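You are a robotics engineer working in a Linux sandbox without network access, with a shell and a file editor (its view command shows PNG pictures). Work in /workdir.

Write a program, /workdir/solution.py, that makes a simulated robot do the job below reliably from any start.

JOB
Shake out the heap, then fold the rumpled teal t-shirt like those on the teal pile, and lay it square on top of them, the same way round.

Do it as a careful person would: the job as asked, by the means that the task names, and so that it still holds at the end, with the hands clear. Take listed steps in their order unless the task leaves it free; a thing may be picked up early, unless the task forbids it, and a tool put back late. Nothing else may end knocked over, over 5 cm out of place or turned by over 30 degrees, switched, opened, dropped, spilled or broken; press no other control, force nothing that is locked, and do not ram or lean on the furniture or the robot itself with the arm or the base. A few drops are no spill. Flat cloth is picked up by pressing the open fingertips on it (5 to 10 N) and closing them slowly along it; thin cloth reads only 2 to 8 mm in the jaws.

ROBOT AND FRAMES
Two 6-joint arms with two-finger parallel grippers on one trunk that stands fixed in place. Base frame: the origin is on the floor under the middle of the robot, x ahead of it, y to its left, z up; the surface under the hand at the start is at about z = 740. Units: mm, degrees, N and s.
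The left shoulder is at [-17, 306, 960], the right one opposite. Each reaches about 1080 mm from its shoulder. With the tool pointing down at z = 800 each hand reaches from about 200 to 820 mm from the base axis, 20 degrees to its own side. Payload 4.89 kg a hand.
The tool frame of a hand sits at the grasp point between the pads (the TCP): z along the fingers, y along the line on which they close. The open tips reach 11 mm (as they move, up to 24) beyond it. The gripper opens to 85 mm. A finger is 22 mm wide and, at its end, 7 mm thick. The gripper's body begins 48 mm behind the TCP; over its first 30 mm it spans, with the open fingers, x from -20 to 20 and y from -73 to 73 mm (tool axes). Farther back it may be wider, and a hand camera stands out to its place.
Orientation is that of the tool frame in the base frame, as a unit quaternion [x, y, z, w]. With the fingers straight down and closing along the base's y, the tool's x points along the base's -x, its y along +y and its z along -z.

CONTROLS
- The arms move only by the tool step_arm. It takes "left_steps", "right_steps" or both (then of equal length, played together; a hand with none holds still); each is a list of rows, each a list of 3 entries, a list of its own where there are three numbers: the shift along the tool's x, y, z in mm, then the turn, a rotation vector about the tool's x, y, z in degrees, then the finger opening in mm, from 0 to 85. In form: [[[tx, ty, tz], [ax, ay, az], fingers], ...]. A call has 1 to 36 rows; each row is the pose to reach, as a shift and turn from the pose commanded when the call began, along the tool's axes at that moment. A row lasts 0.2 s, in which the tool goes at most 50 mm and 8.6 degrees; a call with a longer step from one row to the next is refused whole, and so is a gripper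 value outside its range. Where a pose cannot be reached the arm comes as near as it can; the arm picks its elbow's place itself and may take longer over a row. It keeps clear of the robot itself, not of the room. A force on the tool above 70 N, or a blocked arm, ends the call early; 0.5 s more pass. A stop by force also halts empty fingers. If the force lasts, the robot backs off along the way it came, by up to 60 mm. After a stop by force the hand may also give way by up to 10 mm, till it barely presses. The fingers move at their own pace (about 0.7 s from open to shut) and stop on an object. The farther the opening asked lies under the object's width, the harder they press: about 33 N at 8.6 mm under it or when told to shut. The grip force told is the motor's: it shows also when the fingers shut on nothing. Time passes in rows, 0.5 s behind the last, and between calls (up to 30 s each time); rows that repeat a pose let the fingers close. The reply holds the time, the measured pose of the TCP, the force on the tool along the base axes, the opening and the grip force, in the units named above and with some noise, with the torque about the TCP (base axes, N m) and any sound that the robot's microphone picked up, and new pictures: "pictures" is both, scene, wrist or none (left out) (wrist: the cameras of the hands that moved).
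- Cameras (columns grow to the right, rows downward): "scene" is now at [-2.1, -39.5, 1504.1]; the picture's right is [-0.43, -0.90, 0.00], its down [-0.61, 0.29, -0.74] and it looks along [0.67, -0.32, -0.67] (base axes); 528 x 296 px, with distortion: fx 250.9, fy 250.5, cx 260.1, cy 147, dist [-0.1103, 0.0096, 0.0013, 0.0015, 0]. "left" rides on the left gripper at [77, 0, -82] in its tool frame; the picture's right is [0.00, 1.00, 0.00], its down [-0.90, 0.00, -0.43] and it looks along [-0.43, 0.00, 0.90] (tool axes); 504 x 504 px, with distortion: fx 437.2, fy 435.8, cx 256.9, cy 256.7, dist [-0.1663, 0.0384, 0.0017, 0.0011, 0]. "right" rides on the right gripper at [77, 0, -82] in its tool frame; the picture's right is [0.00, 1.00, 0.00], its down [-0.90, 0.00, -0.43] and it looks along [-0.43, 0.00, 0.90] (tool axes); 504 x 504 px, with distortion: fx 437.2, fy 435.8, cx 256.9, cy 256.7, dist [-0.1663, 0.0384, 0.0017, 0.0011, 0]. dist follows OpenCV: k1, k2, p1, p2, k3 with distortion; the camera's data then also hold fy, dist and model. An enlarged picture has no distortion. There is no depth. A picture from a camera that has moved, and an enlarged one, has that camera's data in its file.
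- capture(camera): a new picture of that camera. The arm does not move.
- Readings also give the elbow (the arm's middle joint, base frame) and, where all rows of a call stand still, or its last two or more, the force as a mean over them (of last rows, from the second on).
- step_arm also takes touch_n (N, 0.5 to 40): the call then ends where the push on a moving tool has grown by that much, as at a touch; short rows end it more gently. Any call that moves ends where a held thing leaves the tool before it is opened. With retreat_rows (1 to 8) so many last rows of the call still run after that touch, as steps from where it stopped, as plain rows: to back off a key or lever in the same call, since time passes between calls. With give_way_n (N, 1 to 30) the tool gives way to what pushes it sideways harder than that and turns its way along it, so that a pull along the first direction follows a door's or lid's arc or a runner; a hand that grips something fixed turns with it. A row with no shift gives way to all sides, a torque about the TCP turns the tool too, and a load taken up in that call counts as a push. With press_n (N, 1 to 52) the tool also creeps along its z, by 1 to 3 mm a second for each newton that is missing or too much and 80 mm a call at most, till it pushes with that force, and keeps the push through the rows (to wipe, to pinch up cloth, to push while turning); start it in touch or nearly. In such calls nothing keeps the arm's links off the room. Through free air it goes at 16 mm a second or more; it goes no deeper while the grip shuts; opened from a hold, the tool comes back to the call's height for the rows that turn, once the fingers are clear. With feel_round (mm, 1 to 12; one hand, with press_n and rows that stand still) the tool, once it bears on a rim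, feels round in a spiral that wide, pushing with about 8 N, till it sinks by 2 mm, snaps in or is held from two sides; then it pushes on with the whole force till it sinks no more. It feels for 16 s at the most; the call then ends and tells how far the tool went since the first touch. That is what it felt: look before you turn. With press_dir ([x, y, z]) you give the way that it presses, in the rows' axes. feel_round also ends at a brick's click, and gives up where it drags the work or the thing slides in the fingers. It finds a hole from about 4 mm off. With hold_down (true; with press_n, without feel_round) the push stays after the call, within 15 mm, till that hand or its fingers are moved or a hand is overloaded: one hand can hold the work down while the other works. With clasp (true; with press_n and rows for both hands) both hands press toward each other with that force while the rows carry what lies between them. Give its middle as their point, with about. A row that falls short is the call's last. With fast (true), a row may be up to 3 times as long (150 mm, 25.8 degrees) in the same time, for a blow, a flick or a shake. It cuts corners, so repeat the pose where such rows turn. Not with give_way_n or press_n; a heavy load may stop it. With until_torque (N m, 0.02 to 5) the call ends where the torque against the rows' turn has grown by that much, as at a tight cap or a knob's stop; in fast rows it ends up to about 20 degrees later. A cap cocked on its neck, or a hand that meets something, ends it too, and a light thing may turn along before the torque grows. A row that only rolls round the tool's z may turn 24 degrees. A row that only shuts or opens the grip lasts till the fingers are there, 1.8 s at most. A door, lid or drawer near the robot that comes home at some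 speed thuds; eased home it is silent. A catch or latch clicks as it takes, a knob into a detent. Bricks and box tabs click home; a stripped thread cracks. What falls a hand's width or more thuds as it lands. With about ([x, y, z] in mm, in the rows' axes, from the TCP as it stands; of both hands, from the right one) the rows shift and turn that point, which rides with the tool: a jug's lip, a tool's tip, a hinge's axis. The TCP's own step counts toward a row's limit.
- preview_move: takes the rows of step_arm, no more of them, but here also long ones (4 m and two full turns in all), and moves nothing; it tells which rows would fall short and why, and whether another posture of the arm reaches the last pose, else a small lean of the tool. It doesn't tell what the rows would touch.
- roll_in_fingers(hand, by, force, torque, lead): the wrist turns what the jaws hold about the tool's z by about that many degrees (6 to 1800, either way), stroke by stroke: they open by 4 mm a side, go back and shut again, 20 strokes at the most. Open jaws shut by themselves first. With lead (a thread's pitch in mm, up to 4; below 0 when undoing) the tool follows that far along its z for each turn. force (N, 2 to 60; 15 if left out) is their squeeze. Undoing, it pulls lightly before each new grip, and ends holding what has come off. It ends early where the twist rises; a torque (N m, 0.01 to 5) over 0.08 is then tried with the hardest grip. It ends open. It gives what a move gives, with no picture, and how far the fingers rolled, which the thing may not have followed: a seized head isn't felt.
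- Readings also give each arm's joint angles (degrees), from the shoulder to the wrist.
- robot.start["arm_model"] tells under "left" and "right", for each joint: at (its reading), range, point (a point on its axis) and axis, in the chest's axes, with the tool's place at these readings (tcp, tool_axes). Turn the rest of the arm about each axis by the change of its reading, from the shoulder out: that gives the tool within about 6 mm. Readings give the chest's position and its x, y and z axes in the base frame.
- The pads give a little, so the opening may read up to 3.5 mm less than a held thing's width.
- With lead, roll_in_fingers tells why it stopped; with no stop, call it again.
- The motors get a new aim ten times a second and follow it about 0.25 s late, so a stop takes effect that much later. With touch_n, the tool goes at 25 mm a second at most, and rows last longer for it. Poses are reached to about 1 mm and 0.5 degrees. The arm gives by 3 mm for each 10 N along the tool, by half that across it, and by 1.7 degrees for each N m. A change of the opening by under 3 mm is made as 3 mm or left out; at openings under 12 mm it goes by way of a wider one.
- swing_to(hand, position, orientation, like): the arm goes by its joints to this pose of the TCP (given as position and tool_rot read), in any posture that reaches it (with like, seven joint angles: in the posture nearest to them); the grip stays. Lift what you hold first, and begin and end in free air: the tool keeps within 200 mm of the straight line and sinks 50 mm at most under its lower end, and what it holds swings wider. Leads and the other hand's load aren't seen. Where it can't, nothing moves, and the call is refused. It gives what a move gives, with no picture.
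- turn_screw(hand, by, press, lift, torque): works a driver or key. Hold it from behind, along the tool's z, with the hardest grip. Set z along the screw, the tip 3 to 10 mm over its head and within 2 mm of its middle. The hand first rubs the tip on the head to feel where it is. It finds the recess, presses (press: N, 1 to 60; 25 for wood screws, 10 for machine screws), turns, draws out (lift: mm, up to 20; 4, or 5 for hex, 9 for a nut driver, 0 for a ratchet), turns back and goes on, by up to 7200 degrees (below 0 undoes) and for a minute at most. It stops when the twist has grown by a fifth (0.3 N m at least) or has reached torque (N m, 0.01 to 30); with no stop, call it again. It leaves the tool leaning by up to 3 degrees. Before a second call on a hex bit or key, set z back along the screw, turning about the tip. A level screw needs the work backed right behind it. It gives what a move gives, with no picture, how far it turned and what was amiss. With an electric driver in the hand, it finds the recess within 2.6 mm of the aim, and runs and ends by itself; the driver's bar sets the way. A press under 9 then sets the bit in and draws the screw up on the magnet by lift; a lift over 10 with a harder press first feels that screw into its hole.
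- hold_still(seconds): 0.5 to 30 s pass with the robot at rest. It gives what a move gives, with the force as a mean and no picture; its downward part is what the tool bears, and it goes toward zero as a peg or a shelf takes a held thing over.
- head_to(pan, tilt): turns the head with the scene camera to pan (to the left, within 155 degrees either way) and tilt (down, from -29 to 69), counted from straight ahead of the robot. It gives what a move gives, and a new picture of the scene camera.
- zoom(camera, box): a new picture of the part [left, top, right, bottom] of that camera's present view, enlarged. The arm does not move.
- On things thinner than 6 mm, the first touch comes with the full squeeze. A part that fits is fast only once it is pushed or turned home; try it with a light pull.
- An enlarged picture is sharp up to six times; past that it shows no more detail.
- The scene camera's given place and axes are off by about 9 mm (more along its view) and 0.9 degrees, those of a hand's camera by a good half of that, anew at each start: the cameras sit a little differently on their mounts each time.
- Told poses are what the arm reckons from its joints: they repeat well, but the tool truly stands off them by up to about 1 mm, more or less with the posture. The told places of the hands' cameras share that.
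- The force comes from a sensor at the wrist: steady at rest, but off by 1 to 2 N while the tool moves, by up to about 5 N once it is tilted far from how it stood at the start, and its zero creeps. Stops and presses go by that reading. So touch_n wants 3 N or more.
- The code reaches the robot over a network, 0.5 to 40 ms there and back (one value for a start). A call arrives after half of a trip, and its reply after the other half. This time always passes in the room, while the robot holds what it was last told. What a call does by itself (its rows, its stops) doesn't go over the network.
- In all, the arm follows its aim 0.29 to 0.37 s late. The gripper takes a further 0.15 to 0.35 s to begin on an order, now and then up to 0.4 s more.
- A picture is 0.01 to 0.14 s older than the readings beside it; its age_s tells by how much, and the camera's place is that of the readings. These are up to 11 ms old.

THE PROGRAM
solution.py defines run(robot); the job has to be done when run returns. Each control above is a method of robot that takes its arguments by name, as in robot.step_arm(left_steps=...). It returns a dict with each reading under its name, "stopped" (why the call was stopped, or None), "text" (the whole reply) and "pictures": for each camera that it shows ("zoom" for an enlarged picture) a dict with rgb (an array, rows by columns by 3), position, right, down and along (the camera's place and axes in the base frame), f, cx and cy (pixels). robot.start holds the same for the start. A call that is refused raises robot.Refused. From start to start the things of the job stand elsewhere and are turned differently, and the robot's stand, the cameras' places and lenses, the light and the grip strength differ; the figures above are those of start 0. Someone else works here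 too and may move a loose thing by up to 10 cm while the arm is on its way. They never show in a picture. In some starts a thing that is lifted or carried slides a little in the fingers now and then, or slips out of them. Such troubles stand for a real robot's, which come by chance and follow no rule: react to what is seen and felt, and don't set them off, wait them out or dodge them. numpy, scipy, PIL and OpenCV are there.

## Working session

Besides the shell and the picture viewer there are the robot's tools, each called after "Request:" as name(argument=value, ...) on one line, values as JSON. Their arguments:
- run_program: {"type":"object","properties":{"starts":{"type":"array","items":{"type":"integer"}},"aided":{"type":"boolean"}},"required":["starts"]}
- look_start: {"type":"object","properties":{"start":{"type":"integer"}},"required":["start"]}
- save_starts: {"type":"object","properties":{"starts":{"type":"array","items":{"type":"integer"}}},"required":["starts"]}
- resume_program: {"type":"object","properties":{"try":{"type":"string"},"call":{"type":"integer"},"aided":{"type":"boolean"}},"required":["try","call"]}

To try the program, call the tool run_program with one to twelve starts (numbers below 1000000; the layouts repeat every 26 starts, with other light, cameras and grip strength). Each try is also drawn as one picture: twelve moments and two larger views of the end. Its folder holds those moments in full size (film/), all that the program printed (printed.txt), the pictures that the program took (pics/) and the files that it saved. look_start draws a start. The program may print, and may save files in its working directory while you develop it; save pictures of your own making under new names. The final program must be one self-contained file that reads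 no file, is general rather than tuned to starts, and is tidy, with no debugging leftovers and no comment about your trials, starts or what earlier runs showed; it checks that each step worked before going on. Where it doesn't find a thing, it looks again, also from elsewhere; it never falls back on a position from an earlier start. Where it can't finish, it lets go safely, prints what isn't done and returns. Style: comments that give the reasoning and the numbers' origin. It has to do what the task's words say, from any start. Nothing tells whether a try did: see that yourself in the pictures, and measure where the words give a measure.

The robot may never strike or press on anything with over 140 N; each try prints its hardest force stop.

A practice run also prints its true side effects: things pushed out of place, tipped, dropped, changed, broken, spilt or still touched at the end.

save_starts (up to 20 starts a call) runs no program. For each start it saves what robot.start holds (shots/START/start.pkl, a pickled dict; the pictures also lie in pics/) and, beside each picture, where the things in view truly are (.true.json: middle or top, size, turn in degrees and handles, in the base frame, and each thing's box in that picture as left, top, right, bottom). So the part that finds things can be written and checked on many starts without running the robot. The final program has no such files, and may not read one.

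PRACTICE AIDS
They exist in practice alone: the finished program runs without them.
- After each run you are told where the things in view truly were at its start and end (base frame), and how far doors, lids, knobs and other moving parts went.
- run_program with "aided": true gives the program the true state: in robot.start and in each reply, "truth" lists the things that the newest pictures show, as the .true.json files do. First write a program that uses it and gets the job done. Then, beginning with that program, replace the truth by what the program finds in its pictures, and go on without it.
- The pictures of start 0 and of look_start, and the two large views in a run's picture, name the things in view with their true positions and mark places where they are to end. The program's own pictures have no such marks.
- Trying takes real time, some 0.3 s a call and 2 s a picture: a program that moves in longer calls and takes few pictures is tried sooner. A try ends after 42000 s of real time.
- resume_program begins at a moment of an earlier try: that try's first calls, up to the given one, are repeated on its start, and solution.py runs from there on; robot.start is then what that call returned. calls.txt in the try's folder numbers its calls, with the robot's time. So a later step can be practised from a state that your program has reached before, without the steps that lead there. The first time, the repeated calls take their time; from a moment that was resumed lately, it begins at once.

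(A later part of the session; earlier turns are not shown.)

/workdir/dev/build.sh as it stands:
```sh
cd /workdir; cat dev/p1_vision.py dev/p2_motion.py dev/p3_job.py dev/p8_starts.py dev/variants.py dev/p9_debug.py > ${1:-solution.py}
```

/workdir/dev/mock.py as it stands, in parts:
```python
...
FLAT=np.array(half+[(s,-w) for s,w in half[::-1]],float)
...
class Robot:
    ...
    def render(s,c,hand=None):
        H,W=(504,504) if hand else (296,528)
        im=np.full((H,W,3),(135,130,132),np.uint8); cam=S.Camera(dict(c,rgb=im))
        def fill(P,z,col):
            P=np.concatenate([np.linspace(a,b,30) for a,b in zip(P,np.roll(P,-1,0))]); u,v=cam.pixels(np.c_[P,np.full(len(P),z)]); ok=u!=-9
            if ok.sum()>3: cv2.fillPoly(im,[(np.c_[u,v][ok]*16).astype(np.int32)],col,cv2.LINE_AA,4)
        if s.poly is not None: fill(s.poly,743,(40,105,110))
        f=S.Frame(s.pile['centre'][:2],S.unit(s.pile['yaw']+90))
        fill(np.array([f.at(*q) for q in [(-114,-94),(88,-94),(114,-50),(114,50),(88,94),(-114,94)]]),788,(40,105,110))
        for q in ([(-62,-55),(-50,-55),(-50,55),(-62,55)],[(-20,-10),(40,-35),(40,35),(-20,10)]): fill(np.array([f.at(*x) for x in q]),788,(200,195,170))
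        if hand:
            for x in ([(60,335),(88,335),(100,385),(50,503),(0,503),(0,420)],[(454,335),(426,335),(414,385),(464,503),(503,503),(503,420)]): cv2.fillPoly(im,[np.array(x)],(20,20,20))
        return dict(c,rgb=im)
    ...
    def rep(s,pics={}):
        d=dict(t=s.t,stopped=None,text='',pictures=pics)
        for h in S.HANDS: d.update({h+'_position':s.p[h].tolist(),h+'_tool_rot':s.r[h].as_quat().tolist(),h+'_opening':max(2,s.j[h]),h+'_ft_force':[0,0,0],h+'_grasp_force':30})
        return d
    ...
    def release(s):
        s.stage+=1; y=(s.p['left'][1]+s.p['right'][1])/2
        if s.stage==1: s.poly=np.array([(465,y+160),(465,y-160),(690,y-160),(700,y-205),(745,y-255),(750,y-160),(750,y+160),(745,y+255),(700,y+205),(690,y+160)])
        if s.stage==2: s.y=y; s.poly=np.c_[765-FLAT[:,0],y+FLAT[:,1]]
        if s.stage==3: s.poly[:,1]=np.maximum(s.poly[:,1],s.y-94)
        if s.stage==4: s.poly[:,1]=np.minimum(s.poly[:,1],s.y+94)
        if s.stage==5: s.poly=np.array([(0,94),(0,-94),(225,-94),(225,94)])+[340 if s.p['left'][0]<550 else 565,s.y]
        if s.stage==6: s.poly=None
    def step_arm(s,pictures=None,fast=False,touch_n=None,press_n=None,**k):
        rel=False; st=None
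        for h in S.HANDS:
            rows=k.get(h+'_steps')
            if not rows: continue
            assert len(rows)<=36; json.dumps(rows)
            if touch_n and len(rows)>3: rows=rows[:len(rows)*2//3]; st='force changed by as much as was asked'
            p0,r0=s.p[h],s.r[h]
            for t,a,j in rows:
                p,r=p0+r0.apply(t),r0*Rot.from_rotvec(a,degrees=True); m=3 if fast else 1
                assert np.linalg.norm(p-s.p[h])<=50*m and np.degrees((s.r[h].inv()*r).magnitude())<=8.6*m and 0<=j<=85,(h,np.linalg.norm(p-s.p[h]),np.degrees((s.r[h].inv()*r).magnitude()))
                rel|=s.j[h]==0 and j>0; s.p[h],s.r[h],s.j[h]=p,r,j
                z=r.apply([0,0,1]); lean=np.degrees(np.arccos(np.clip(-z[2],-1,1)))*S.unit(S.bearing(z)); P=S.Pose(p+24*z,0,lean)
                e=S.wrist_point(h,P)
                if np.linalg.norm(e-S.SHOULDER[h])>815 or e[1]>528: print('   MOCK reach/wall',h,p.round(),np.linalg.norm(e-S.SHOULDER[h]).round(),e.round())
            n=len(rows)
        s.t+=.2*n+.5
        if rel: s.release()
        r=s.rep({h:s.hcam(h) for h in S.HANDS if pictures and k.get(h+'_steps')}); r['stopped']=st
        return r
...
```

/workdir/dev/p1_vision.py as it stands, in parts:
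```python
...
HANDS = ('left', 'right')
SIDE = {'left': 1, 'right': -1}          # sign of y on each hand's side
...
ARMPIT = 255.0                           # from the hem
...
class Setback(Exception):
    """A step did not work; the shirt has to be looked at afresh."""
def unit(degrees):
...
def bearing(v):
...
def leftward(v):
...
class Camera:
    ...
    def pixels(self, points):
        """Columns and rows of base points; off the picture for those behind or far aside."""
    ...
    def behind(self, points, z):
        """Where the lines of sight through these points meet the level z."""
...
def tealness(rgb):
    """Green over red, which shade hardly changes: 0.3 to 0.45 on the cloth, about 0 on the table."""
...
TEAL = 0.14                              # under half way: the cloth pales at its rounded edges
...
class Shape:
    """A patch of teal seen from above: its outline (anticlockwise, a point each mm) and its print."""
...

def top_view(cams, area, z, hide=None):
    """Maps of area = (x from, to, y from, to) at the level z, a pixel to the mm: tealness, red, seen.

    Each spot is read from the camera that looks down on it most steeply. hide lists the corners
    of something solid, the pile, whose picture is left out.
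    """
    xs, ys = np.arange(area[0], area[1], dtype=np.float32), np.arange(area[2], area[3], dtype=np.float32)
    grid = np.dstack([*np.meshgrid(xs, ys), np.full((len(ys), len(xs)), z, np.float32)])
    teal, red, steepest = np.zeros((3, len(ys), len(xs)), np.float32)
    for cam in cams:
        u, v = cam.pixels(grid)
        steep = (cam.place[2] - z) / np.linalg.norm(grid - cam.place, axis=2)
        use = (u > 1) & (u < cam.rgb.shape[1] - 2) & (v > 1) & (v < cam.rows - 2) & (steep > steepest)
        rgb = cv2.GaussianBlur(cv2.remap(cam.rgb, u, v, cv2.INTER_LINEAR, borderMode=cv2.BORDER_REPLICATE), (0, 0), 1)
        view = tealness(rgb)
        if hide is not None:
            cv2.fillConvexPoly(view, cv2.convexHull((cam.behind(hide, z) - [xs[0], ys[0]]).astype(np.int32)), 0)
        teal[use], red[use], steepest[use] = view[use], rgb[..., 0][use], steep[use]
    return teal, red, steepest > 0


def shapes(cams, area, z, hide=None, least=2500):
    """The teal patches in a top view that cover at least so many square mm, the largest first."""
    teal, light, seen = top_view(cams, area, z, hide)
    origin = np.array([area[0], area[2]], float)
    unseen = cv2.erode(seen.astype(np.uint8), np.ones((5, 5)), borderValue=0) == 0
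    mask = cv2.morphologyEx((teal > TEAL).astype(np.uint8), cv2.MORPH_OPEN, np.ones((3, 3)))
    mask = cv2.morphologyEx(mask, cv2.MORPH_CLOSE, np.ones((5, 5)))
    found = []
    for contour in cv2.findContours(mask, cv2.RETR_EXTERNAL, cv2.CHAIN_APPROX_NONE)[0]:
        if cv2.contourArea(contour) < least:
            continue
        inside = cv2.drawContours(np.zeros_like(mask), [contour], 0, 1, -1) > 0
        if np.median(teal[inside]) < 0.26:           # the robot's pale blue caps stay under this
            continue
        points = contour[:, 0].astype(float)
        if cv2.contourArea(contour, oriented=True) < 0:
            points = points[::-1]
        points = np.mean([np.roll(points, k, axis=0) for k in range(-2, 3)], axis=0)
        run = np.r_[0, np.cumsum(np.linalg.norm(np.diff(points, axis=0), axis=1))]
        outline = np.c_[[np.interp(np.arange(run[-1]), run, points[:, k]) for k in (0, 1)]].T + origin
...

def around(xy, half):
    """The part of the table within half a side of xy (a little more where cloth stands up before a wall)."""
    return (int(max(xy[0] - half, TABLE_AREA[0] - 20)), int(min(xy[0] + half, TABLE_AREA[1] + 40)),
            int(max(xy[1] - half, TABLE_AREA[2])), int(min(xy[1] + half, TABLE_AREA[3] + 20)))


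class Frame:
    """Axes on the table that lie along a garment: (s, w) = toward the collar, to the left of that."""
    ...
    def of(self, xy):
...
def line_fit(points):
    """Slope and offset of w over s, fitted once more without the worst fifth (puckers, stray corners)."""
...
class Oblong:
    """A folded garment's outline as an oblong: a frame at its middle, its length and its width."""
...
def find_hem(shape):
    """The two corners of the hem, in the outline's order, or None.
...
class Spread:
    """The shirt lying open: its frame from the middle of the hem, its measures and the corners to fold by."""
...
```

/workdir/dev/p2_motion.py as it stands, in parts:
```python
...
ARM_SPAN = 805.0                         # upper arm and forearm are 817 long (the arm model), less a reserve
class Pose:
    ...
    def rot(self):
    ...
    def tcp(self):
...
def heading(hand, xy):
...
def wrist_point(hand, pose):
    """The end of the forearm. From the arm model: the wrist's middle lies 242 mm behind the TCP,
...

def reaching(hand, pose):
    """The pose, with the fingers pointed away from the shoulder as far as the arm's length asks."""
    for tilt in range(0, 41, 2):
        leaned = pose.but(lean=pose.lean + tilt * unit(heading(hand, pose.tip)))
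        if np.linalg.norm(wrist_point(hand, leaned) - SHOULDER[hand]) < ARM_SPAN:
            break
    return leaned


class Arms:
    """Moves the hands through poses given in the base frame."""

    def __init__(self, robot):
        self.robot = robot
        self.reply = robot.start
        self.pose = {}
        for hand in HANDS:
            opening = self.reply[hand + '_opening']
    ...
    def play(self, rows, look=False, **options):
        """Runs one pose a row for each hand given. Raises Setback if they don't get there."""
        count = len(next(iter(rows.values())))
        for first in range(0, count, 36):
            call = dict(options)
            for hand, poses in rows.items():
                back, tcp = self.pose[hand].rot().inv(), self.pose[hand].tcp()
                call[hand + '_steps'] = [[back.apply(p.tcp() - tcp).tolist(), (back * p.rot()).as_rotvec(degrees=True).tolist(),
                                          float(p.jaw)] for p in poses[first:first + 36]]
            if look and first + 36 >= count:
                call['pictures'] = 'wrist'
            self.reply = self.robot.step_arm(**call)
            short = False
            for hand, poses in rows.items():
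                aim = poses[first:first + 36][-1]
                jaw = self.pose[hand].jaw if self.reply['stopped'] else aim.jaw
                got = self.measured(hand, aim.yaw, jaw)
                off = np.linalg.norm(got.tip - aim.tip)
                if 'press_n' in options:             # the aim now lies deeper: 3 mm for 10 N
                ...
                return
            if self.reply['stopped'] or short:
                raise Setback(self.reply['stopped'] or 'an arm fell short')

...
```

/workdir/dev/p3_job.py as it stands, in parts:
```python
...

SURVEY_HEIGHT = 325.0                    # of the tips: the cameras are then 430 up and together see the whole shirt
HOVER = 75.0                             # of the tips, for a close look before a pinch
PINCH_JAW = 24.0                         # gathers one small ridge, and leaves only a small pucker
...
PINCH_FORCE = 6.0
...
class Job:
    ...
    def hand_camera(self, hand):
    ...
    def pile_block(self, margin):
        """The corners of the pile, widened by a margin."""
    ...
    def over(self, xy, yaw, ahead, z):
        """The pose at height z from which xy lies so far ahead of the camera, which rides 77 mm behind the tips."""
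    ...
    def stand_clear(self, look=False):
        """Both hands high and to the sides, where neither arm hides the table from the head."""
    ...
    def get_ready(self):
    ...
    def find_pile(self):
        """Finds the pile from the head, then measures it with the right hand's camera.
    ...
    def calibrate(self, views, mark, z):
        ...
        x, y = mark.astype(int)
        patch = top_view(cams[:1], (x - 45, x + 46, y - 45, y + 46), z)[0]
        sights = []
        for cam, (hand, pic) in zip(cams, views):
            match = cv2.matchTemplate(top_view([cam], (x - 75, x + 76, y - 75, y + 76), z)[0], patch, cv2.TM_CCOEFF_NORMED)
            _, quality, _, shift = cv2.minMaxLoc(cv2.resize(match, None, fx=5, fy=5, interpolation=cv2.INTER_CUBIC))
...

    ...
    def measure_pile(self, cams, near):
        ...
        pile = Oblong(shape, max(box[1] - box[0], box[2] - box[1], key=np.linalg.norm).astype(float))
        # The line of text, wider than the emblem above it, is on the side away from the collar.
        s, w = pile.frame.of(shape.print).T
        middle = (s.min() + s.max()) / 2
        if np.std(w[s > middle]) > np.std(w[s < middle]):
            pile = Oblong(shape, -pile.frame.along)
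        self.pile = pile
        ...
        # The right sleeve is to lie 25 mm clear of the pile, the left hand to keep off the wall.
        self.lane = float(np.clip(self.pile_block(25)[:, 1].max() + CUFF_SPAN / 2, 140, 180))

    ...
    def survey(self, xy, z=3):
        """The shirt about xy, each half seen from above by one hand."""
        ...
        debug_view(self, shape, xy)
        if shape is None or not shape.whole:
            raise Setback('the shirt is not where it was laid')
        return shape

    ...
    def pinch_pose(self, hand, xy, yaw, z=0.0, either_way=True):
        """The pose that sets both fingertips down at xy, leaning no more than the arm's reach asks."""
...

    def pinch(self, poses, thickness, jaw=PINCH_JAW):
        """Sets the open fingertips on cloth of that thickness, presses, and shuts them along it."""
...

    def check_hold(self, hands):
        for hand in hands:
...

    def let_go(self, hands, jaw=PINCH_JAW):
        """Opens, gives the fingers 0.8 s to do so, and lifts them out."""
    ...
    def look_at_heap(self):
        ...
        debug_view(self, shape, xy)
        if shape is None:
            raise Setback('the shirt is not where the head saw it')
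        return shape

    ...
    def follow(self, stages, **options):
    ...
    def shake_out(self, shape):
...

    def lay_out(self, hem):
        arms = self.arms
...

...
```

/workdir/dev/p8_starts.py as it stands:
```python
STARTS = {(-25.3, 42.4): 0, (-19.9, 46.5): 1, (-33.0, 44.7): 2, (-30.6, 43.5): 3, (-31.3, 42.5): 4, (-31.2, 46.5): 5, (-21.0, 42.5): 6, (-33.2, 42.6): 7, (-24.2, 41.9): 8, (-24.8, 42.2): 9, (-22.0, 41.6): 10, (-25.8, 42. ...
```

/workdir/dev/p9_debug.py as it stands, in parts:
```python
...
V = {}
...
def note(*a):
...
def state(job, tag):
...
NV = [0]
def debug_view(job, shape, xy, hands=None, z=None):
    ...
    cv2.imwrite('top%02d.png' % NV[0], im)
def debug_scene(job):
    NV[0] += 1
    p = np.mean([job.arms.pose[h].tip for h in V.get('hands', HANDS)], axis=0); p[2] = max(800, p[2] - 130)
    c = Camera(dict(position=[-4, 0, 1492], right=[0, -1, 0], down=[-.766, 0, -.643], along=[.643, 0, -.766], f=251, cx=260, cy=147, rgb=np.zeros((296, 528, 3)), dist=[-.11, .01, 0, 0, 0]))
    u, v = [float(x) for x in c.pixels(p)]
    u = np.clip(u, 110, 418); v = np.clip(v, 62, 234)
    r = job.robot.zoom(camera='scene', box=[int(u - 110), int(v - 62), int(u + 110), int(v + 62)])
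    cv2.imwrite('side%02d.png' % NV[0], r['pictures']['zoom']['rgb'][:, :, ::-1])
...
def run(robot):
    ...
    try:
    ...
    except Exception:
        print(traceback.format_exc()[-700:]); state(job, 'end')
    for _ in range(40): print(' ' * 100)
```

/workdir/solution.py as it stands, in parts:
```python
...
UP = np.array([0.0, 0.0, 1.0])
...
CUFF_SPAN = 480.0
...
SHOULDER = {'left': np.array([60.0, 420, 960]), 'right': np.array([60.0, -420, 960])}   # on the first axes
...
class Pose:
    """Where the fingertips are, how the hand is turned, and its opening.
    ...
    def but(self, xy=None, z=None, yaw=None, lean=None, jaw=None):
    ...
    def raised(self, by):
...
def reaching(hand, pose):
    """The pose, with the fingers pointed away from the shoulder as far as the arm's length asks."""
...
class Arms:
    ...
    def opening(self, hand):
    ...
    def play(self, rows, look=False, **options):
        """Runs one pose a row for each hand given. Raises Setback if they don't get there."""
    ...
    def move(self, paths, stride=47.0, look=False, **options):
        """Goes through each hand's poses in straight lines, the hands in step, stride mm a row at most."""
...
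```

View /workdir/view/a.png

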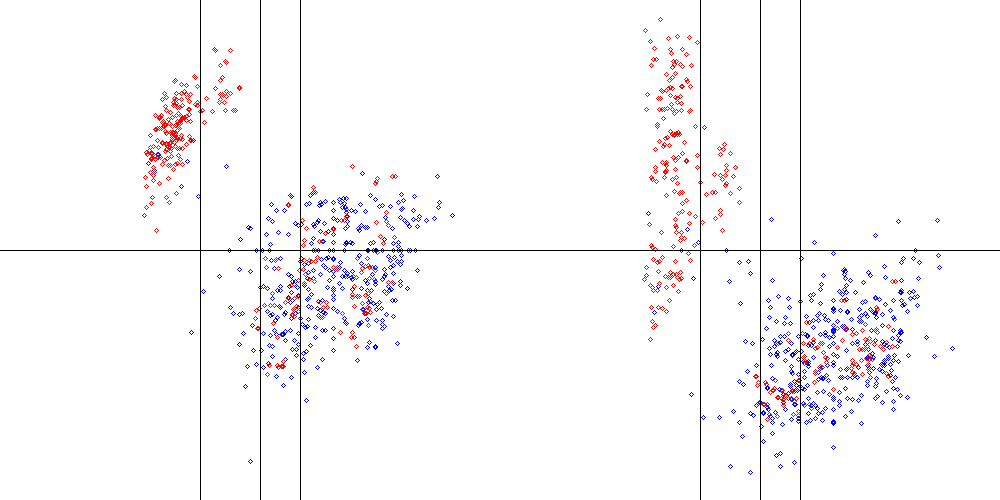

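```bash
cd /workdir; cp -r dev dev_v1; python3 - <<'E'
p='dev/p1_vision.py'; s=open(p).read()
a=s.index('def top_view('); b=s.index('def around(')
s=s[:a]+'''def top_view(cams, area, z, hide=None):
    """A map of area = (x from, to, y from, to) at the level z, a pixel to the mm, and what of it was seen.

    Each spot is read from the camera that looks down on it most steeply. hide lists the corners
    of something solid, the pile, whose picture is greyed out.
    """
    xs, ys = np.arange(area[0], area[1], dtype=np.float32), np.arange(area[2], area[3], dtype=np.float32)
    grid = np.dstack([*np.meshgrid(xs, ys), np.full((len(ys), len(xs)), z, np.float32)])
    rgb, steepest = np.zeros(grid.shape, np.float32), np.zeros(grid.shape[:2])
    for cam in cams:
        u, v = cam.pixels(grid)
        steep = (cam.place[2] - z) / np.linalg.norm(grid - cam.place, axis=2)
        use = (u > 1) & (u < cam.rgb.shape[1] - 2) & (v > 1) & (v < cam.rows - 2) & (steep > steepest)
        view = cv2.GaussianBlur(cv2.remap(cam.rgb, u, v, cv2.INTER_LINEAR, borderMode=cv2.BORDER_REPLICATE), (0, 0), 1)
        if hide is not None:
            cv2.fillConvexPoly(view, cv2.convexHull((cam.behind(hide, z) - [xs[0], ys[0]]).astype(np.int32)), (0, 0, 0))
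        rgb[use], steepest[use] = view[use], steep[use]
    return rgb, steepest > 0


def shapes(cams, area, z, hide=None, least=2500):
    """The teal patches in a top view that cover at least so many square mm, the largest first."""
    rgb, seen = top_view(cams, area, z, hide)
    teal, light = tealness(rgb), rgb[..., 0]
    blue = (rgb[..., 2] - rgb[..., 1]) / (rgb[..., 2] + rgb[..., 1] + 1)
    origin = np.array([area[0], area[2]], float)
    unseen = cv2.erode(seen.astype(np.uint8), np.ones((5, 5)), borderValue=0) == 0
    mask = cv2.morphologyEx((teal > TEAL).astype(np.uint8), cv2.MORPH_OPEN, np.ones((3, 3)))
    mask = cv2.morphologyEx(mask, cv2.MORPH_CLOSE, np.ones((5, 5)))
    found = []
    for contour in cv2.findContours(mask, cv2.RETR_EXTERNAL, cv2.CHAIN_APPROX_NONE)[0]:
        if cv2.contourArea(contour) < least:
            continue
        inside = cv2.drawContours(np.zeros_like(mask), [contour], 0, 1, -1) > 0
        if np.median((teal - blue)[inside]) < 0.18:  # the cloth gives 0.23 or more, the robot's blue caps 0.15 at most
            continue
        points = contour[:, 0].astype(float)
        if cv2.contourArea(contour, oriented=True) < 0:
            points = points[::-1]
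        points = np.mean([np.roll(points, k, axis=0) for k in range(-2, 3)], axis=0)
        run = np.r_[0, np.cumsum(np.linalg.norm(np.diff(points, axis=0), axis=1))]
        outline = np.c_[[np.interp(np.arange(run[-1]), run, points[:, k]) for k in (0, 1)]].T + origin
        white = inside & (teal < TEAL) & (light > 2 * np.median(light[inside]))
        white &= cv2.erode(inside.astype(np.uint8), np.ones((7, 7))) > 0
        found.append(Shape(outline, np.argwhere(white)[:, ::-1] + origin, not (inside & unseen).any()))
    return sorted(found, key=lambda shape: -shape.area)


def shift_of(shape, cam, xy, z, hide, reach=20):
    """How far the shape's outline near xy lies from where it was, as a close view shows it.

    Also gives the part of the view that even then does not match. Along a straight edge nothing
    can be told, so a shift costs a little.
    """
    x, y = np.round(xy).astype(int)
    rgb, seen = top_view([cam], (x - 90, x + 91, y - 90, y + 91), z, hide)
    now = np.where(tealness(rgb) > TEAL, 1, -1) * seen
    then = np.full((181 + 2 * reach,) * 2, -1, np.float32)
    cv2.fillPoly(then, [np.round(shape.outline - [x - 90 - reach, y - 90 - reach]).astype(np.int32)], 1)
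    wrong = (seen.sum() - cv2.matchTemplate(then, now.astype(np.float32), cv2.TM_CCORR)) / 2
    shifts = reach - np.indices(wrong.shape)[::-1].reshape(2, -1).T
    best = np.argmin(wrong.ravel() + 1.5 * (shifts ** 2).sum(axis=1))
    return shifts[best].astype(float), wrong.ravel()[best] / max(seen.sum(), 1)


'''+s[b:]
open(p,'w').write(s)

p='dev/p3_job.py'; s=open(p).read()
s=s.replace("patch = top_view(cams[:1], (x - 45, x + 46, y - 45, y + 46), z)[0]","patch = tealness(top_view(cams[:1], (x - 45, x + 46, y - 45, y + 46), z)[0])")
s=s.replace("cv2.matchTemplate(top_view([cam], (x - 75, x + 76, y - 75, y + 76), z)[0], patch,","cv2.matchTemplate(tealness(top_view([cam], (x - 75, x + 76, y - 75, y + 76), z)[0]), patch,")
s=s.replace('''        # The line of text, wider than the emblem above it, is on the side away from the collar.
        s, w = pile.frame.of(shape.print).T
        middle = (s.min() + s.max()) / 2
        if np.std(w[s > middle]) > np.std(w[s < middle]):
''','''        # The print is on the chest, some 25 mm off the middle and away from the collar.
        if np.median(pile.frame.of(shape.print)[:, 0]) > 0:
''')
s=s.replace("SURVEY_HEIGHT = 325.0 ","SURVEY_HEIGHT = 350.0 ")
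s=s.replace("if shape is None or not shape.whole:\n            raise Setback('the shirt is not where it was laid')","if shape is None:\n            raise Setback('the shirt is not where it was laid')\n        if not shape.whole: note('NOT WHOLE')")
a=s.index('    def pinch(self'); b=s.index('    def check_hold')
s=s[:a]+'''    def pinch(self, poses, thickness, jaw=PINCH_JAW, least=0.5):
        """Sets the open fingertips on cloth of that thickness, presses, and shuts them along it."""
        arms = self.arms
        force = V.get('force', PINCH_FORCE)
        todo = dict(poses)
        for attempt in range(3):
            arms.move({hand: [pose.but(jaw=jaw).raised(thickness + 14), pose.but(jaw=jaw).raised(thickness + 1)] for hand, pose in todo.items()})
            jaws = [jaw] * 3 + (list(np.arange(jaw, 11, -V['step'])[1:]) if V.get('step') else []) + [0] * V.get('shut', 1)
            arms.play({hand: [arms.pose[hand].but(jaw=j) for j in jaws] for hand in todo}, press_n=force)
            state(self, 'pinched %d' % jaw)
            for _ in range(2):
                slack = [hand for hand in todo if arms.reply[hand + '_grasp_force'] < 14]
                if slack and V.get('bite'):
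                    kind, wide = V['bite']
                    arms.play({hand: [arms.pose[hand].but(jaw=j) for j in (wide, 0)] for hand in slack}, **(dict(press_n=force) if kind == 'press' else {}))
                    state(self, 'bitten')
            todo = {hand: pose for hand, pose in todo.items() if arms.opening(hand) < least}
            if not todo or (attempt and all(arms.opening(hand) > 1 for hand in todo)) or attempt == 2:
                break
            self.unpinch(todo, jaw)
            jaw, force = jaw + 6, 9
        self.check_hold(poses)

    def unpinch(self, hands, jaw):
        """A pinch in reverse: the fingertips press on the cloth and draw the ridge flat as they open."""
        arms = self.arms
        arms.play({hand: [arms.pose[hand]] * 3 + [arms.pose[hand].but(jaw=jaw)] for hand in hands}, press_n=V.get('unforce', 4))
        state(self, 'unpinched')
        arms.move({hand: [arms.pose[hand].raised(12), arms.pose[hand].raised(45)] for hand in hands})

    def take(self, shape, poses, thickness, jaw, least):
        """Pinches a flat shape at these poses, put right by a close look from 25 mm farther back."""
        self.arms.move({hand: pose.but(xy=pose.tip[:2] - 25 * unit(pose.yaw), jaw=jaw).raised(HOVER) for hand, pose in poses.items()}, look=True)
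        poses = dict(poses)
        for hand, pose in poses.items():
            shift, wrong = shift_of(shape, self.hand_camera(hand), pose.tip[:2], self.table + thickness, self.pile_block(8))
            note('take', hand, pose.tip.round(), pose.lean.round(), shift, 100 * wrong)
            poses[hand] = pose.but(xy=pose.tip[:2] + shift)
        self.pinch(poses, thickness, jaw, least)

'''+s[b:]
a=s.index('    def lay_out(self')
s=s[:a]+'''    def lay_out(self, shape, hem):
        arms = self.arms
        ends = [c['place'] for c in hem]
        frame = Frame(np.mean(ends, axis=0), leftward(ends[1] - ends[0]))
        half = np.linalg.norm(ends[1] - ends[0]) / 2
        mode, jaw = V.get('hem', 'H2'), V.get('hjaw', 38)
        s, w, yaw = {'H1': (17, half - jaw / 2 - 11, 0), 'H2': (jaw / 2 + 8, half - 15, 90), 'H3': (jaw / 3 + 10, half - jaw / 3 - 10, 45), 'H4': (17, 96, 0),
                     'H5': (jaw / 2 + 12, half - 35, 90)}[mode]
        poses = {hand: Pose([*frame.at(s, SIDE[hand] * w), self.table], bearing(frame.along) - yaw * SIDE[hand]) for hand in HANDS}
        self.take(shape, poses, 3, jaw, 1.8)
        span = np.linalg.norm(arms.pose['left'].tip - arms.pose['right'].tip) + V.get('hemspan', 0)
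        def pair(x, z):
            return {hand: reaching(hand, pose.but(yaw=-yaw * SIDE[hand])) for hand, pose in self.pair(x, z, span).items()}
        self.follow([pair(650, 260), pair(745, 430)])
        debug_scene(self)
        path = V.get('hempath', ((745, 385), (640, 335), (360, 30), (310, 5)))
        self.follow([pair(x, z) for x, z in path])
        if V.get('hemlet', 'un') == 'un':
            self.unpinch(HANDS, jaw)
        else:
            self.let_go(HANDS, jaw)
        return self.survey(np.array([500, self.lane]))

    # ---- folding

    def sweep_off(self, way, length, jaw=20):
        """Opens and leaves toward the fold, so that the trailing finger tips the ridge over."""
        pose = self.arms.pose
        self.arms.move({hand: [pose[hand].but(jaw=jaw), pose[hand].but(jaw=jaw).raised(2), pose[hand].but(jaw=jaw).raised(4),
                               pose[hand].but(xy=pose[hand].tip[:2] + length * way, jaw=jaw).raised(6),
                               pose[hand].but(xy=pose[hand].tip[:2] + length * way, jaw=jaw).raised(60)] for hand in HANDS}, stride=25)

    def fold_side(self, shape, frame, side, crease):
        arms = self.arms
        jaw = V.get('sjaw', 44)
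        p = frame.of(shape.outline)
        lane = p[np.abs(side * p[:, 1] - crease - 8) < jaw / 2, 0]
        hem, shoulder = lane[lane < 100].max(), lane[lane > 250].min()
        near, far = HANDS[::side]
        yaw = bearing(frame.along)
        poses = {near: Pose([*frame.at(hem + 15, side * crease), self.table], yaw),
                 far: self.pinch_pose(far, frame.at(shoulder - V.get('sinset', 13), side * crease), yaw, either_way=False)}
        self.take(shape, poses, 3, jaw, 1.8)
        start, inward = dict(arms.pose), -side * frame.across
        roll = V.get('roll', 0)

        def at(u, h, part=0):
            return {hand: reaching(hand, start[hand].but(xy=start[hand].tip[:2] + u * inward, z=self.table + h,
                                                         lean=start[hand].lean + part * roll * inward * (hand == near or side < 0))) for hand in HANDS}
        up, down = V.get('spath', (((70, 80), (135, 140)), ((60, 52), (0, 7))))
        self.follow([at(u, h) for u, h in up], stride=40, look=True)
        debug_hands(self); debug_scene(self)
        self.follow([at(u, h, min(1, (k + 1) / 2)) for k, (u, h) in enumerate(down)], stride=V.get('sstride', 25), look=True)
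        debug_hands(self)
        state(self, 'turned')
        self.sweep_off(-inward, V.get('sweep', 35))

    def fold_sides(self, spread):
        frame, half = spread.frame, 96
        middle = frame.at(spread.length / 2, 0)
        first = V.get('first', 1)
        self.fold_side(spread.shape, frame, first, half)
        shape = self.survey(middle)
        p = frame.of(shape.outline)
        body = p[(p[:, 0] > 40) & (p[:, 0] < 0.8 * ARMPIT)]
        edge = line_fit(p[(p[:, 0] > 40) & (p[:, 0] < spread.length - 60) & (first * p[:, 1] > 20)])
        other = line_fit(body[first * body[:, 1] < 0])
        note('first fold', np.polyval(edge, [0, 200, 400]), 'max', (first * p[:, 1]).max(), 'other side', np.polyval(other, [0, 200]), 'print', frame.of(shape.print).mean(axis=0))
        # The second crease runs beside the first, as far from the middle of the print.
        axis = frame.of(shape.print).mean(axis=0)
        along = frame.along + edge[0] * frame.across
        frame = Frame(frame.at(0, axis[1] - edge[0] * axis[0]), along)
        self.fold_side(shape, frame, -first, half)
        strip = Oblong(self.survey(middle, 6), frame.along)
        note('strip', strip, frame.of(strip.frame.origin))
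        debug_scene(self)
        return strip

    def put_on_pile(self, strip):
        arms, pile = self.arms, self.pile
        spread, jaw = V.get('spread', 66), V.get('pjaw', 56)
        frame = strip.frame
        upper = pile.length + 5
        poses = {hand: Pose([*frame.at(strip.length / 2 - upper, SIDE[hand] * spread), self.table], bearing(frame.along) - 90 * SIDE[hand]) for hand in HANDS}
        self.take(strip.shape, poses, 8, jaw, 3.5)
        start = dict(arms.pose)
        spread = np.linalg.norm(start['left'].tip - start['right'].tip) / 2
        hang = upper - jaw / 2
        turn, far = bearing(pile.frame.along), pile.length / 2

        def at(s, h, pitch=0):
            return {hand: reaching(hand, Pose([*pile.frame.at(s, SIDE[hand] * spread), self.pile_top + h], turn - 90 * SIDE[hand], -pitch * pile.frame.along)) for hand in HANDS}

        def lift(s, h):
            return {hand: start[hand].but(xy=start[hand].tip[:2] + s * frame.along, z=self.table + h) for hand in HANDS}
        k = V.get('plift', 0.7)
        self.follow([lift(k * hang, hang), lift(k * hang, hang + 20)], look=True)
        state(self, 'lifted'); debug_scene(self); debug_hands(self)
        self.follow([at(far + 80, hang - 15)])
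        debug_scene(self)
        pitch = V.get('pitch', 18)
        end = far - hang + V.get('pend', 0)
        path = V.get('ppath', ((1.3, 0.8), (1.05, 0.7), (0.75, 0.58), (0.45, 0.36), (0.15, 0.14)))
        stages = [at(end + a * hang, b * hang, pitch * np.clip(1.5 - 1.5 * a, 0, 1)) for a, b in path] + [at(end, V.get('ph', 16), pitch)]
        self.follow(stages, stride=30, look=True)
        state(self, 'laid'); debug_scene(self); debug_hands(self)
        self.sweep_off(-pile.frame.along, V.get('psweep', 40), 30)
        arms.move({'left': Pose([450, 50, 1000], -60, jaw=PINCH_JAW), 'right': self.over(pile.frame.origin, 90, 115, self.pile_top + 300)}, look=True)
        found = shapes([self.hand_camera('right')], around(pile.frame.origin, 220), self.pile_top + 5)
        debug_view(self, found[0], pile.frame.origin, ['right'], self.pile_top + 15)
        note('stack', Oblong(found[0], pile.frame.along))
        self.stand_clear()
        debug_scene(self, np.r_[pile.frame.origin, 790], 55)
        state(self, 'end')

    def do(self):
        self.get_ready()
        self.find_pile()
        shape = self.shake_out(self.look_at_heap())
        state(self, 'laid')
        hem = find_hem(shape)
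        if not hem:
            raise Setback('no hem')
        shape = self.lay_out(shape, hem)
        state(self, 'laid out')
        hem = find_hem(shape)
        if hem:
            spread = Spread(shape, hem)
        else:
            note('NO HEM')
            x = np.percentile(shape.outline[:, 0], 5)
            spread = Spread(shape, [dict(place=np.array([x, self.lane + k * 160])) for k in (1, -1)])
        note('spread', spread, spread.frame.origin, bearing(spread.frame.along), 'print', spread.frame.of(shape.print).mean(axis=0))
        strip = self.fold_sides(spread)
        state(self, 'strip')
        self.put_on_pile(strip)
'''
open(p,'w').write(s)

p='dev/p9_debug.py'; s=open(p).read()
s=s.replace('''def debug_scene(job):
    NV[0] += 1
    p = np.mean([job.arms.pose[h].tip for h in V.get('hands', HANDS)], axis=0); p[2] = max(800, p[2] - 130)
''','''def debug_hands(job):
    NV[0] += 1
    cv2.imwrite('hands%02d.png' % NV[0], np.hstack([job.arms.reply['pictures'][h]['rgb'] for h in HANDS])[:, :, ::-1])
def debug_scene(job, p=None, R=100):
    NV[0] += 1
    if p is None:
        p = np.mean([job.arms.pose[h].tip for h in V.get('hands', HANDS)], axis=0); p[2] = max(760, p[2] - 130) if p[2] < 1080 or job.arms.pose['left'].jaw == 0 else 745
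''').replace("u = np.clip(u, 110, 418); v = np.clip(v, 62, 234)","H = int(R * .7); u = np.clip(u, R, 528 - R); v = np.clip(v, H, 296 - H)").replace("[int(u - 110), int(v - 62), int(u + 110), int(v + 62)]","[int(u - R), int(v - H), int(u + R), int(v + H)]")
s=s.replace("traceback.format_exc()[-700:]","traceback.format_exc()[-500:], job.arms.reply['text'][:600]")
open(p,'w').write(s)

p='dev/mock.py'; s=open(p).read()
a=s.index("        if s.stage==2:"); b=s.index("    def step_arm")
s=s[:a]+'''        if s.stage==2: s.y=y; s.poly=np.c_[283+FLAT[:,0],y+FLAT[:,1]]
        if s.stage in (3,4):
            if y>s.y: s.poly[:,1]=np.minimum(s.poly[:,1],s.y+94)
            else: s.poly[:,1]=np.maximum(s.poly[:,1],s.y-94)
        if s.stage==5: s.poly=None
'''+s[b:]
s=s.replace("        f=S.Frame(s.pile","        if s.poly is not None and s.stage>1: fill(np.array([(530,s.y-55),(545,s.y-55),(545,s.y+55),(530,s.y+55)]),743,(200,195,170))\n        f=S.Frame(s.pile")
s=s.replace("max(2,s.j[h])","max(4,s.j[h])")
s=s.replace("or e[1]>528:","or e[1]>528 or np.hypot(*(p-242*z-S.SHOULDER[h])[:2])<245:")
open(p,'w').write(s)
E
cat > dev/variants.py <<'E'

S1 = (((70, 80), (135, 140)), ((60, 52), (0, 7)))
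S2 = (((70, 80), (135, 140), (170, 135)), ((120, 100), (85, 42), (35, 26), (0, 7)))
S3 = (((70, 80), (125, 135)), ((70, 85), (35, 40), (-15, 24), (-35, 7)))
S4 = (((60, 70), (140, 150), (160, 150)), ((100, 105), (60, 55), (20, 25), (-10, 7)))
VARIANTS = {
 0: dict(hem='H2', spath=S1, bite=('press', 9)),
 1: dict(hem='H1', spath=S2, bite=('press', 9), step=10),
 2: dict(hem='H3', spath=S3, bite=('plain', 8), force=9, pjaw=66),
 3: dict(hem='H4', spath=S4, bite=('press', 14), pjaw=48),
 6: dict(hem='H5', spath=S2, bite=('plain', 8), roll=20, step=10, force=9),
 8: dict(hem='H2', hjaw=46, spath=S2, sjaw=54, bite=('press', 14), shut=4, pjaw=66, plift=0),
 9: dict(hem='H1', hjaw=46, spath=S3, sjaw=36, bite=('plain', 14), roll=20, first=-1),
 10: dict(hem='H2', hjaw=30, spath=S4, sjaw=36, bite=('press', 9), force=9, hemlet='open', pjaw=48, step=6),
 11: dict(hem='H1', hjaw=32, spath=S1, sjaw=30, bite=('plain', 8), roll=20, hemlet='open', shut=4, psweep=0),
 13: dict(hem='H4', hjaw=46, spath=S2, sjaw=54, bite=('press', 9), sweep=0, first=-1, spread=74),
 14: dict(hem='H5', hjaw=46, spath=S4, bite=('plain', 14), step=6, pjaw=66, spread=74, plift=0.35),
 15: dict(hem='H3', hjaw=30, spath=S3, sjaw=36, bite=('press', 14), force=4, first=-1, pjaw=40),
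}
E
bash dev/build.sh; python3 dev/mock.py solution.py 0 2>&1 | grep -v '^ *$' | cut -c1-170 | uniq; python3 dev/mock.py solution.py 1 2 3 6 8 9 10 11 13 14 15 2>&1 | grep -v '^ *$' | grep -E 'start|MOCK|Trace|Error|Setback' | cut -c1-100 | uniq | head -70
```

```text
start 0 {'hem': 'H2', 'spath': (((70, 80), (135, 140)), ((60, 52), (0, 7))), 'bite': ('press', 9)}
calibrate 4 2.6 [   0.     1.5    4.9    0.1    0.     0.    -0.1    1.8    4.9    0.3    0.     0.   387.4 -271.7  789.6]
pile 188 x 229 mm at (402, -271), turned -174.3, taper -5, overhang 2, fill 0.96 789.6 print [ 8.7 -0.2] [-39.6 -51.7  63.5  51.5]
corner left [ 693. -278.] [ 0.5 -1.7]
corner right [ 788. -503.] [-0.   0.6]
[pinched 24] real 0 t 25 L z768.8 F0.0 o4.0 g30 R z767.0 F0.0 o4.0 g30
[taut] real 0 t 31 L z1204.0 F0.0 o4.0 g30 R z1204.0 F0.0 o4.0 g30
[laid] real 0 t 40 L z1114.0 F0.0 o24.0 g30 R z1114.0 F0.0 o24.0 g30
take left [494. 287. 740.] [0. 0.] [0. 0.] 0.2
take right [494.   1. 740.] [0. 0.] [0. 0.] 0.2
[pinched 38] real 0 t 44 L z768.0 F0.0 o4.0 g30 R z768.0 F0.0 o4.0 g30
[unpinched] real 0 t 52 L z769.0 F0.0 o38.0 g30 R z769.0 F0.0 o38.0 g30
[laid out] real 1 t 55 L z1114.0 F0.0 o24.0 g30 R z1114.0 F0.0 o24.0 g30
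spread 317 x 424 mm, sleeves 79 and 79, collar 115 wide and 0 aside, area 1397, print 1898 [286.  139.7] -0.0 print [251.   -0.2]
take left [300. 236. 740.] [0. 0.] [-1.  0.] 0.1
take right [655. 236. 740.] [ 0. -0.] [1. 1.] 0.1
[pinched 44] real 1 t 61 L z768.0 F0.0 o4.0 g30 R z768.0 F0.0 o4.0 g30
[turned] real 1 t 65 L z771.0 F0.0 o4.0 g30 R z771.0 F0.0 o4.0 g30
first fold [93.3 93.4 93.5] max 94.4 other side [-158.3 -159.6] print [251.   -0.6]
take right [300.  43. 740.] [0. 0.] [-1.  1.] 0.1
take left [655.  43. 740.] [0. 0.] [2. 1.] 0.0
[pinched 44] real 1 t 76 L z768.0 F0.0 o4.0 g30 R z768.0 F0.0 o4.0 g30
[turned] real 1 t 80 L z771.0 F0.0 o4.0 g30 R z771.0 F0.0 o4.0 g30
strip 189 x 422 mm at (497, 140), turned 0.0, taper 0, overhang 1, fill 0.97 [211.    0.5]
[strip] real 1 t 85 L z1114.0 F0.0 o24.0 g30 R z1114.0 F0.0 o24.0 g30
take left [474. 206. 740.] [0. 0.] [0. 0.] 1.3
take right [474.  74. 740.] [0. 0.] [0. 0.] 0.9
[pinched 56] real 1 t 90 L z773.0 F0.0 o4.0 g30 R z773.0 F0.0 o4.0 g30
[lifted] real 1 t 92 L z990.5 F0.0 o4.0 g30 R z990.5 F0.0 o4.0 g30
   MOCK reach/wall right [ 202. -225. 1005.] 304.0 [ 154. -385. 1247.]
[laid] real 1 t 100 L z828.4 F0.0 o4.0 g30 R z828.4 F0.0 o4.0 g30
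stack 183 x 223 mm at (401, -274), turned -175.0, taper 1, overhang 1, fill 0.97
[end] real 1 t 111 L z1074.0 F0.0 o85.0 g30 R z1124.0 F0.0 o85.0 g30
start 1 {'hem': 'H1', 'spath': (((70, 80), (135, 140), (170, 135)), ((120, 100), (85, 42), (35, 26),
start 2 {'hem': 'H3', 'spath': (((70, 80), (125, 135)), ((70, 85), (35, 40), (-15, 24), (-35, 7))), 
   MOCK reach/wall right [656. 288. 776.] 818.0 [ 671.  122. 1018.]
   MOCK reach/wall right [656. 306. 777.] 832.0 [ 673.  139. 1019.]
   MOCK reach/wall right [656. 306. 795.] 833.0 [ 673.  139. 1037.]
   MOCK reach/wall right [656. 306. 813.] 835.0 [ 673.  139. 1055.]
   MOCK reach/wall right [656. 306. 831.] 837.0 [ 673.  139. 1073.]
   MOCK reach/wall right [ 229. -253. 1001.] 299.0 [ 155. -403. 1243.]
   MOCK reach/wall right [ 211. -268. 1002.] 291.0 [ 126. -413. 1244.]
   MOCK reach/wall right [ 220. -267.  989.] 281.0 [ 136. -411. 1231.]
   MOCK reach/wall right [ 230. -266.  976.] 272.0 [ 146. -410. 1218.]
start 3 {'hem': 'H4', 'spath': (((60, 70), (140, 150), (160, 150)), ((100, 105), (60, 55), (20, 25),
   MOCK reach/wall right [656. 282. 813.] 816.0 [ 669.  115. 1055.]
   MOCK reach/wall right [656. 282. 831.] 819.0 [ 669.  115. 1073.]
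   MOCK reach/wall right [ 246. -272. 1009.] 306.0 [ 156. -413. 1251.]
   MOCK reach/wall right [ 229. -288. 1009.] 299.0 [ 128. -421. 1251.]
   MOCK reach/wall right [ 238. -287.  996.] 288.0 [ 137. -421. 1238.]
   MOCK reach/wall right [ 246. -287.  982.] 278.0 [ 146. -420. 1224.]
   MOCK reach/wall left [ 560. -398.  852.] 817.0 [ 533. -238. 1061.]
   MOCK reach/wall left [ 560. -398.  870.] 819.0 [ 533. -238. 1079.]
   MOCK reach/wall left [ 560. -398.  888.] 822.0 [ 533. -238. 1097.]
start 6 {'hem': 'H5', 'spath': (((70, 80), (135, 140), (170, 135)), ((120, 100), (85, 42), (35, 26),
   MOCK reach/wall right [ 232. -267. 1007.] 302.0 [ 146. -411. 1249.]
   MOCK reach/wall right [ 211. -285. 1007.] 294.0 [ 112. -420. 1249.]
   MOCK reach/wall right [ 219. -281.  994.] 283.0 [ 123. -418. 1236.]
   MOCK reach/wall right [ 227. -278.  981.] 273.0 [ 134. -417. 1223.]
   MOCK reach/wall right [ 251. -268.  970.] 273.0 [ 164. -410. 1212.]
start 8 {'hem': 'H2', 'hjaw': 46, 'spath': (((70, 80), (135, 140), (170, 135)), ((120, 100), (85, 42
   MOCK reach/wall right [ 231. -256.  999.] 297.0 [ 154. -405. 1241.]
   MOCK reach/wall right [ 241. -258.  986.] 287.0 [ 161. -405. 1228.]
   MOCK reach/wall left [ 504. -456.  835.] 825.0 [ 491. -279. 1037.]
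   MOCK reach/wall left [ 504. -456.  853.] 827.0 [ 491. -279. 1055.]
   MOCK reach/wall left [ 504. -456.  871.] 829.0 [ 491. -279. 1073.]
   MOCK reach/wall left [ 504. -456.  889.] 832.0 [ 491. -279. 1091.]
start 9 {'hem': 'H1', 'hjaw': 46, 'spath': (((70, 80), (125, 135)), ((70, 85), (35, 40), (-15, 24), 
   MOCK reach/wall left [299. 296. 775.] 118.0 [ 155.  461. 1016.]
   MOCK reach/wall left [299. 313. 776.] 117.0 [ 149.  468. 1020.]
   MOCK reach/wall left [299. 313. 794.] 127.0 [ 149.  468. 1038.]
   MOCK reach/wall left [299. 313. 812.] 139.0 [ 149.  468. 1056.]
   MOCK reach/wall left [299. 313. 830.] 152.0 [ 149.  468. 1074.]
   MOCK reach/wall right [657. 305. 777.] 823.0 [ 668.  133. 1015.]
   MOCK reach/wall right [657. 305. 795.] 825.0 [ 668.  133. 1033.]
   MOCK reach/wall right [657. 305. 813.] 826.0 [ 668.  133. 1051.]
   MOCK reach/wall right [657. 305. 831.] 829.0 [ 668.  133. 1069.]
start 10 {'hem': 'H2', 'hjaw': 30, 'spath': (((60, 70), (140, 150), (160, 150)), ((100, 105), (60, 5
   MOCK reach/wall right [657. 281. 795.] 815.0 [ 670.  115. 1037.]
   MOCK reach/wall right [657. 281. 813.] 817.0 [ 670.  115. 1055.]
   MOCK reach/wall right [657. 281. 831.] 819.0 [ 670.  115. 1073.]
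start 11 {'hem': 'H1', 'hjaw': 32, 'spath': (((70, 80), (135, 140)), ((60, 52), (0, 7))), 'sjaw': 30
start 13 {'hem': 'H4', 'hjaw': 46, 'spath': (((70, 80), (135, 140), (170, 135)), ((120, 100), (85, 4
   MOCK reach/wall left [ 674. -246.  894.] 815.0 [ 680.  -79. 1136.]
start 14 {'hem': 'H5', 'hjaw': 46, 'spath': (((60, 70), (140, 150), (160, 150)), ((100, 105), (60, 5
   MOCK reach/wall right [656. 282. 813.] 817.0 [ 670.  115. 1055.]
   MOCK reach/wall right [656. 282. 831.] 819.0 [ 670.  115. 1073.]
   MOCK reach/wall right [ 209. -234. 1001.] 300.0 [ 153. -391. 1243.]
   MOCK reach/wall right [ 193. -248. 1002.] 293.0 [ 129. -402. 1244.]
   MOCK reach/wall right [ 202. -247.  989.] 283.0 [ 138. -401. 1231.]
   MOCK reach/wall right [ 212. -245.  976.] 273.0 [ 146. -399. 1218.]
start 15 {'hem': 'H3', 'hjaw': 30, 'spath': (((70, 80), (125, 135)), ((70, 85), (35, 40), (-15, 24),
   MOCK reach/wall right [657. 306. 777.] 823.0 [ 668.  133. 1015.]
   MOCK reach/wall right [657. 306. 795.] 825.0 [ 668.  133. 1033.]
   MOCK reach/wall right [657. 306. 813.] 827.0 [ 668.  133. 1051.]
   MOCK reach/wall right [657. 306. 831.] 829.0 [ 668.  133. 1069.]
   MOCK reach/wall right [ 203. -236. 1013.] 308.0 [ 146. -394. 1255.]
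   MOCK reach/wall right [ 211. -236.  999.] 297.0 [ 153. -392. 1241.]
   MOCK reach/wall right [ 219. -235.  985.] 286.0 [ 160. -391. 1227.]
```

```bash
cd /workdir; python3 - <<'E'
p='dev/p2_motion.py'; s=open(p).read()
a=s.index('def reaching'); b=s.index('class Arms')
s=s[:a]+'''def reaching(hand, pose):
    """The pose, with the fingers pointed away from the shoulder or toward it as far as the arm's reach asks."""
    outward = unit(heading(hand, pose.tip))
    for _ in range(20):
        if np.linalg.norm(wrist_point(hand, pose) - SHOULDER[hand]) > ARM_SPAN:
            pose = pose.but(lean=pose.lean + 2 * outward)
        elif np.hypot(*(pose.tcp() - 242 * pose.rot().apply(UP) - SHOULDER[hand])[:2]) < 255:
            pose = pose.but(lean=pose.lean - 2 * outward)
    return pose


'''+s[b:]
open(p,'w').write(s)
p='dev/p3_job.py'; s=open(p).read()
s=s.replace("if np.median(pile.frame.of(shape.print)[:, 0]) > 0:","if pile.frame.of(shape.print)[:, 0].mean() > 0:")
s=s.replace('''                               pose[hand].but(xy=pose[hand].tip[:2] + length * way, jaw=jaw).raised(6),
                               pose[hand].but(xy=pose[hand].tip[:2] + length * way, jaw=jaw).raised(60)] for hand in HANDS}, stride=25)''','''                               reaching(hand, pose[hand].but(xy=pose[hand].tip[:2] + length * way, jaw=jaw).raised(6)),
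                               reaching(hand, pose[hand].but(xy=pose[hand].tip[:2] + length * way, jaw=jaw).raised(60))] for hand in HANDS}, stride=25)''')
s=s.replace("pitch = V.get('pitch', 18)","pitch = V.get('pitch', 0)")
s=s.replace("self.lane = float(np.clip(self.pile_block(25)[:, 1].max() + CUFF_SPAN / 2, 140, 180))","self.lane = float(np.clip(self.pile_block(20)[:, 1].max() + CUFF_SPAN / 2, 100, 160))")
open(p,'w').write(s)
p='dev/mock.py'; s=open(p).read()
s=s.replace("[(-20,-10),(40,-35),(40,35),(-20,10)]","[(-35,-10),(15,-25),(15,25),(-35,10)]")
open(p,'w').write(s)
E
bash dev/build.sh; python3 dev/mock.py solution.py 0 1 2 3 6 8 9 10 11 13 14 15 2>&1 | grep -v '^ *$' | grep -E 'start|MOCK|Trace|Error|Setback|^pile' | cut -c1-80 | uniq | head -70
```

```text
start 0 {'hem': 'H2', 'spath': (((70, 80), (135, 140)), ((60, 52), (0, 7))), 'bi
pile 188 x 231 mm at (401, -271), turned 5.6, taper 4, overhang 2, fill 0.96 790
start 1 {'hem': 'H1', 'spath': (((70, 80), (135, 140), (170, 135)), ((120, 100),
pile 189 x 228 mm at (425, -272), turned -19.4, taper 1, overhang 1, fill 0.97 7
start 2 {'hem': 'H3', 'spath': (((70, 80), (125, 135)), ((70, 85), (35, 40), (-1
pile 188 x 231 mm at (413, -307), turned 7.6, taper 5, overhang 1, fill 0.96 789
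start 3 {'hem': 'H4', 'spath': (((60, 70), (140, 150), (160, 150)), ((100, 105),
pile 188 x 232 mm at (427, -341), turned 3.5, taper 5, overhang 1, fill 0.96 789
start 6 {'hem': 'H5', 'spath': (((70, 80), (135, 140), (170, 135)), ((120, 100),
pile 188 x 231 mm at (417, -270), turned 22.6, taper 5, overhang 1, fill 0.96 78
start 8 {'hem': 'H2', 'hjaw': 46, 'spath': (((70, 80), (135, 140), (170, 135)), 
pile 189 x 228 mm at (404, -365), turned -13.4, taper 2, overhang 1, fill 0.97 7
start 9 {'hem': 'H1', 'hjaw': 46, 'spath': (((70, 80), (125, 135)), ((70, 85), (
pile 189 x 228 mm at (413, -301), turned -7.6, taper 3, overhang 1, fill 0.97 78
start 10 {'hem': 'H2', 'hjaw': 30, 'spath': (((60, 70), (140, 150), (160, 150)),
pile 188 x 231 mm at (431, -282), turned 6.6, taper 5, overhang 1, fill 0.96 790
start 11 {'hem': 'H1', 'hjaw': 32, 'spath': (((70, 80), (135, 140)), ((60, 52), 
pile 188 x 231 mm at (436, -291), turned 6.6, taper 5, overhang 2, fill 0.96 789
start 13 {'hem': 'H4', 'hjaw': 46, 'spath': (((70, 80), (135, 140), (170, 135)),
pile 188 x 231 mm at (458, -240), turned 2.6, taper 4, overhang 1, fill 0.96 790
start 14 {'hem': 'H5', 'hjaw': 46, 'spath': (((60, 70), (140, 150), (160, 150)),
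pile 189 x 232 mm at (397, -295), turned 7.5, taper 6, overhang 1, fill 0.96 789
start 15 {'hem': 'H3', 'hjaw': 30, 'spath': (((70, 80), (125, 135)), ((70, 85), 
pile 188 x 231 mm at (401, -286), turned 4.5, taper 4, overhang 2, fill 0.96 789
```

```bash
cd /workdir; python3 - <<'E'
p='dev/p2_motion.py'; s=open(p).read()
s=s.replace('''            if self.reply['stopped'] or short:
''','''            if short and not self.reply['stopped']: note('SHORT', self.reply['text'][:300]); short = False  # DEBUG
            if self.reply['stopped'] or short:
''')
open(p,'w').write(s)
E
bash dev/build.sh; python3 dev/mock.py solution.py 0 | grep -c Trace
```

```text
0
```

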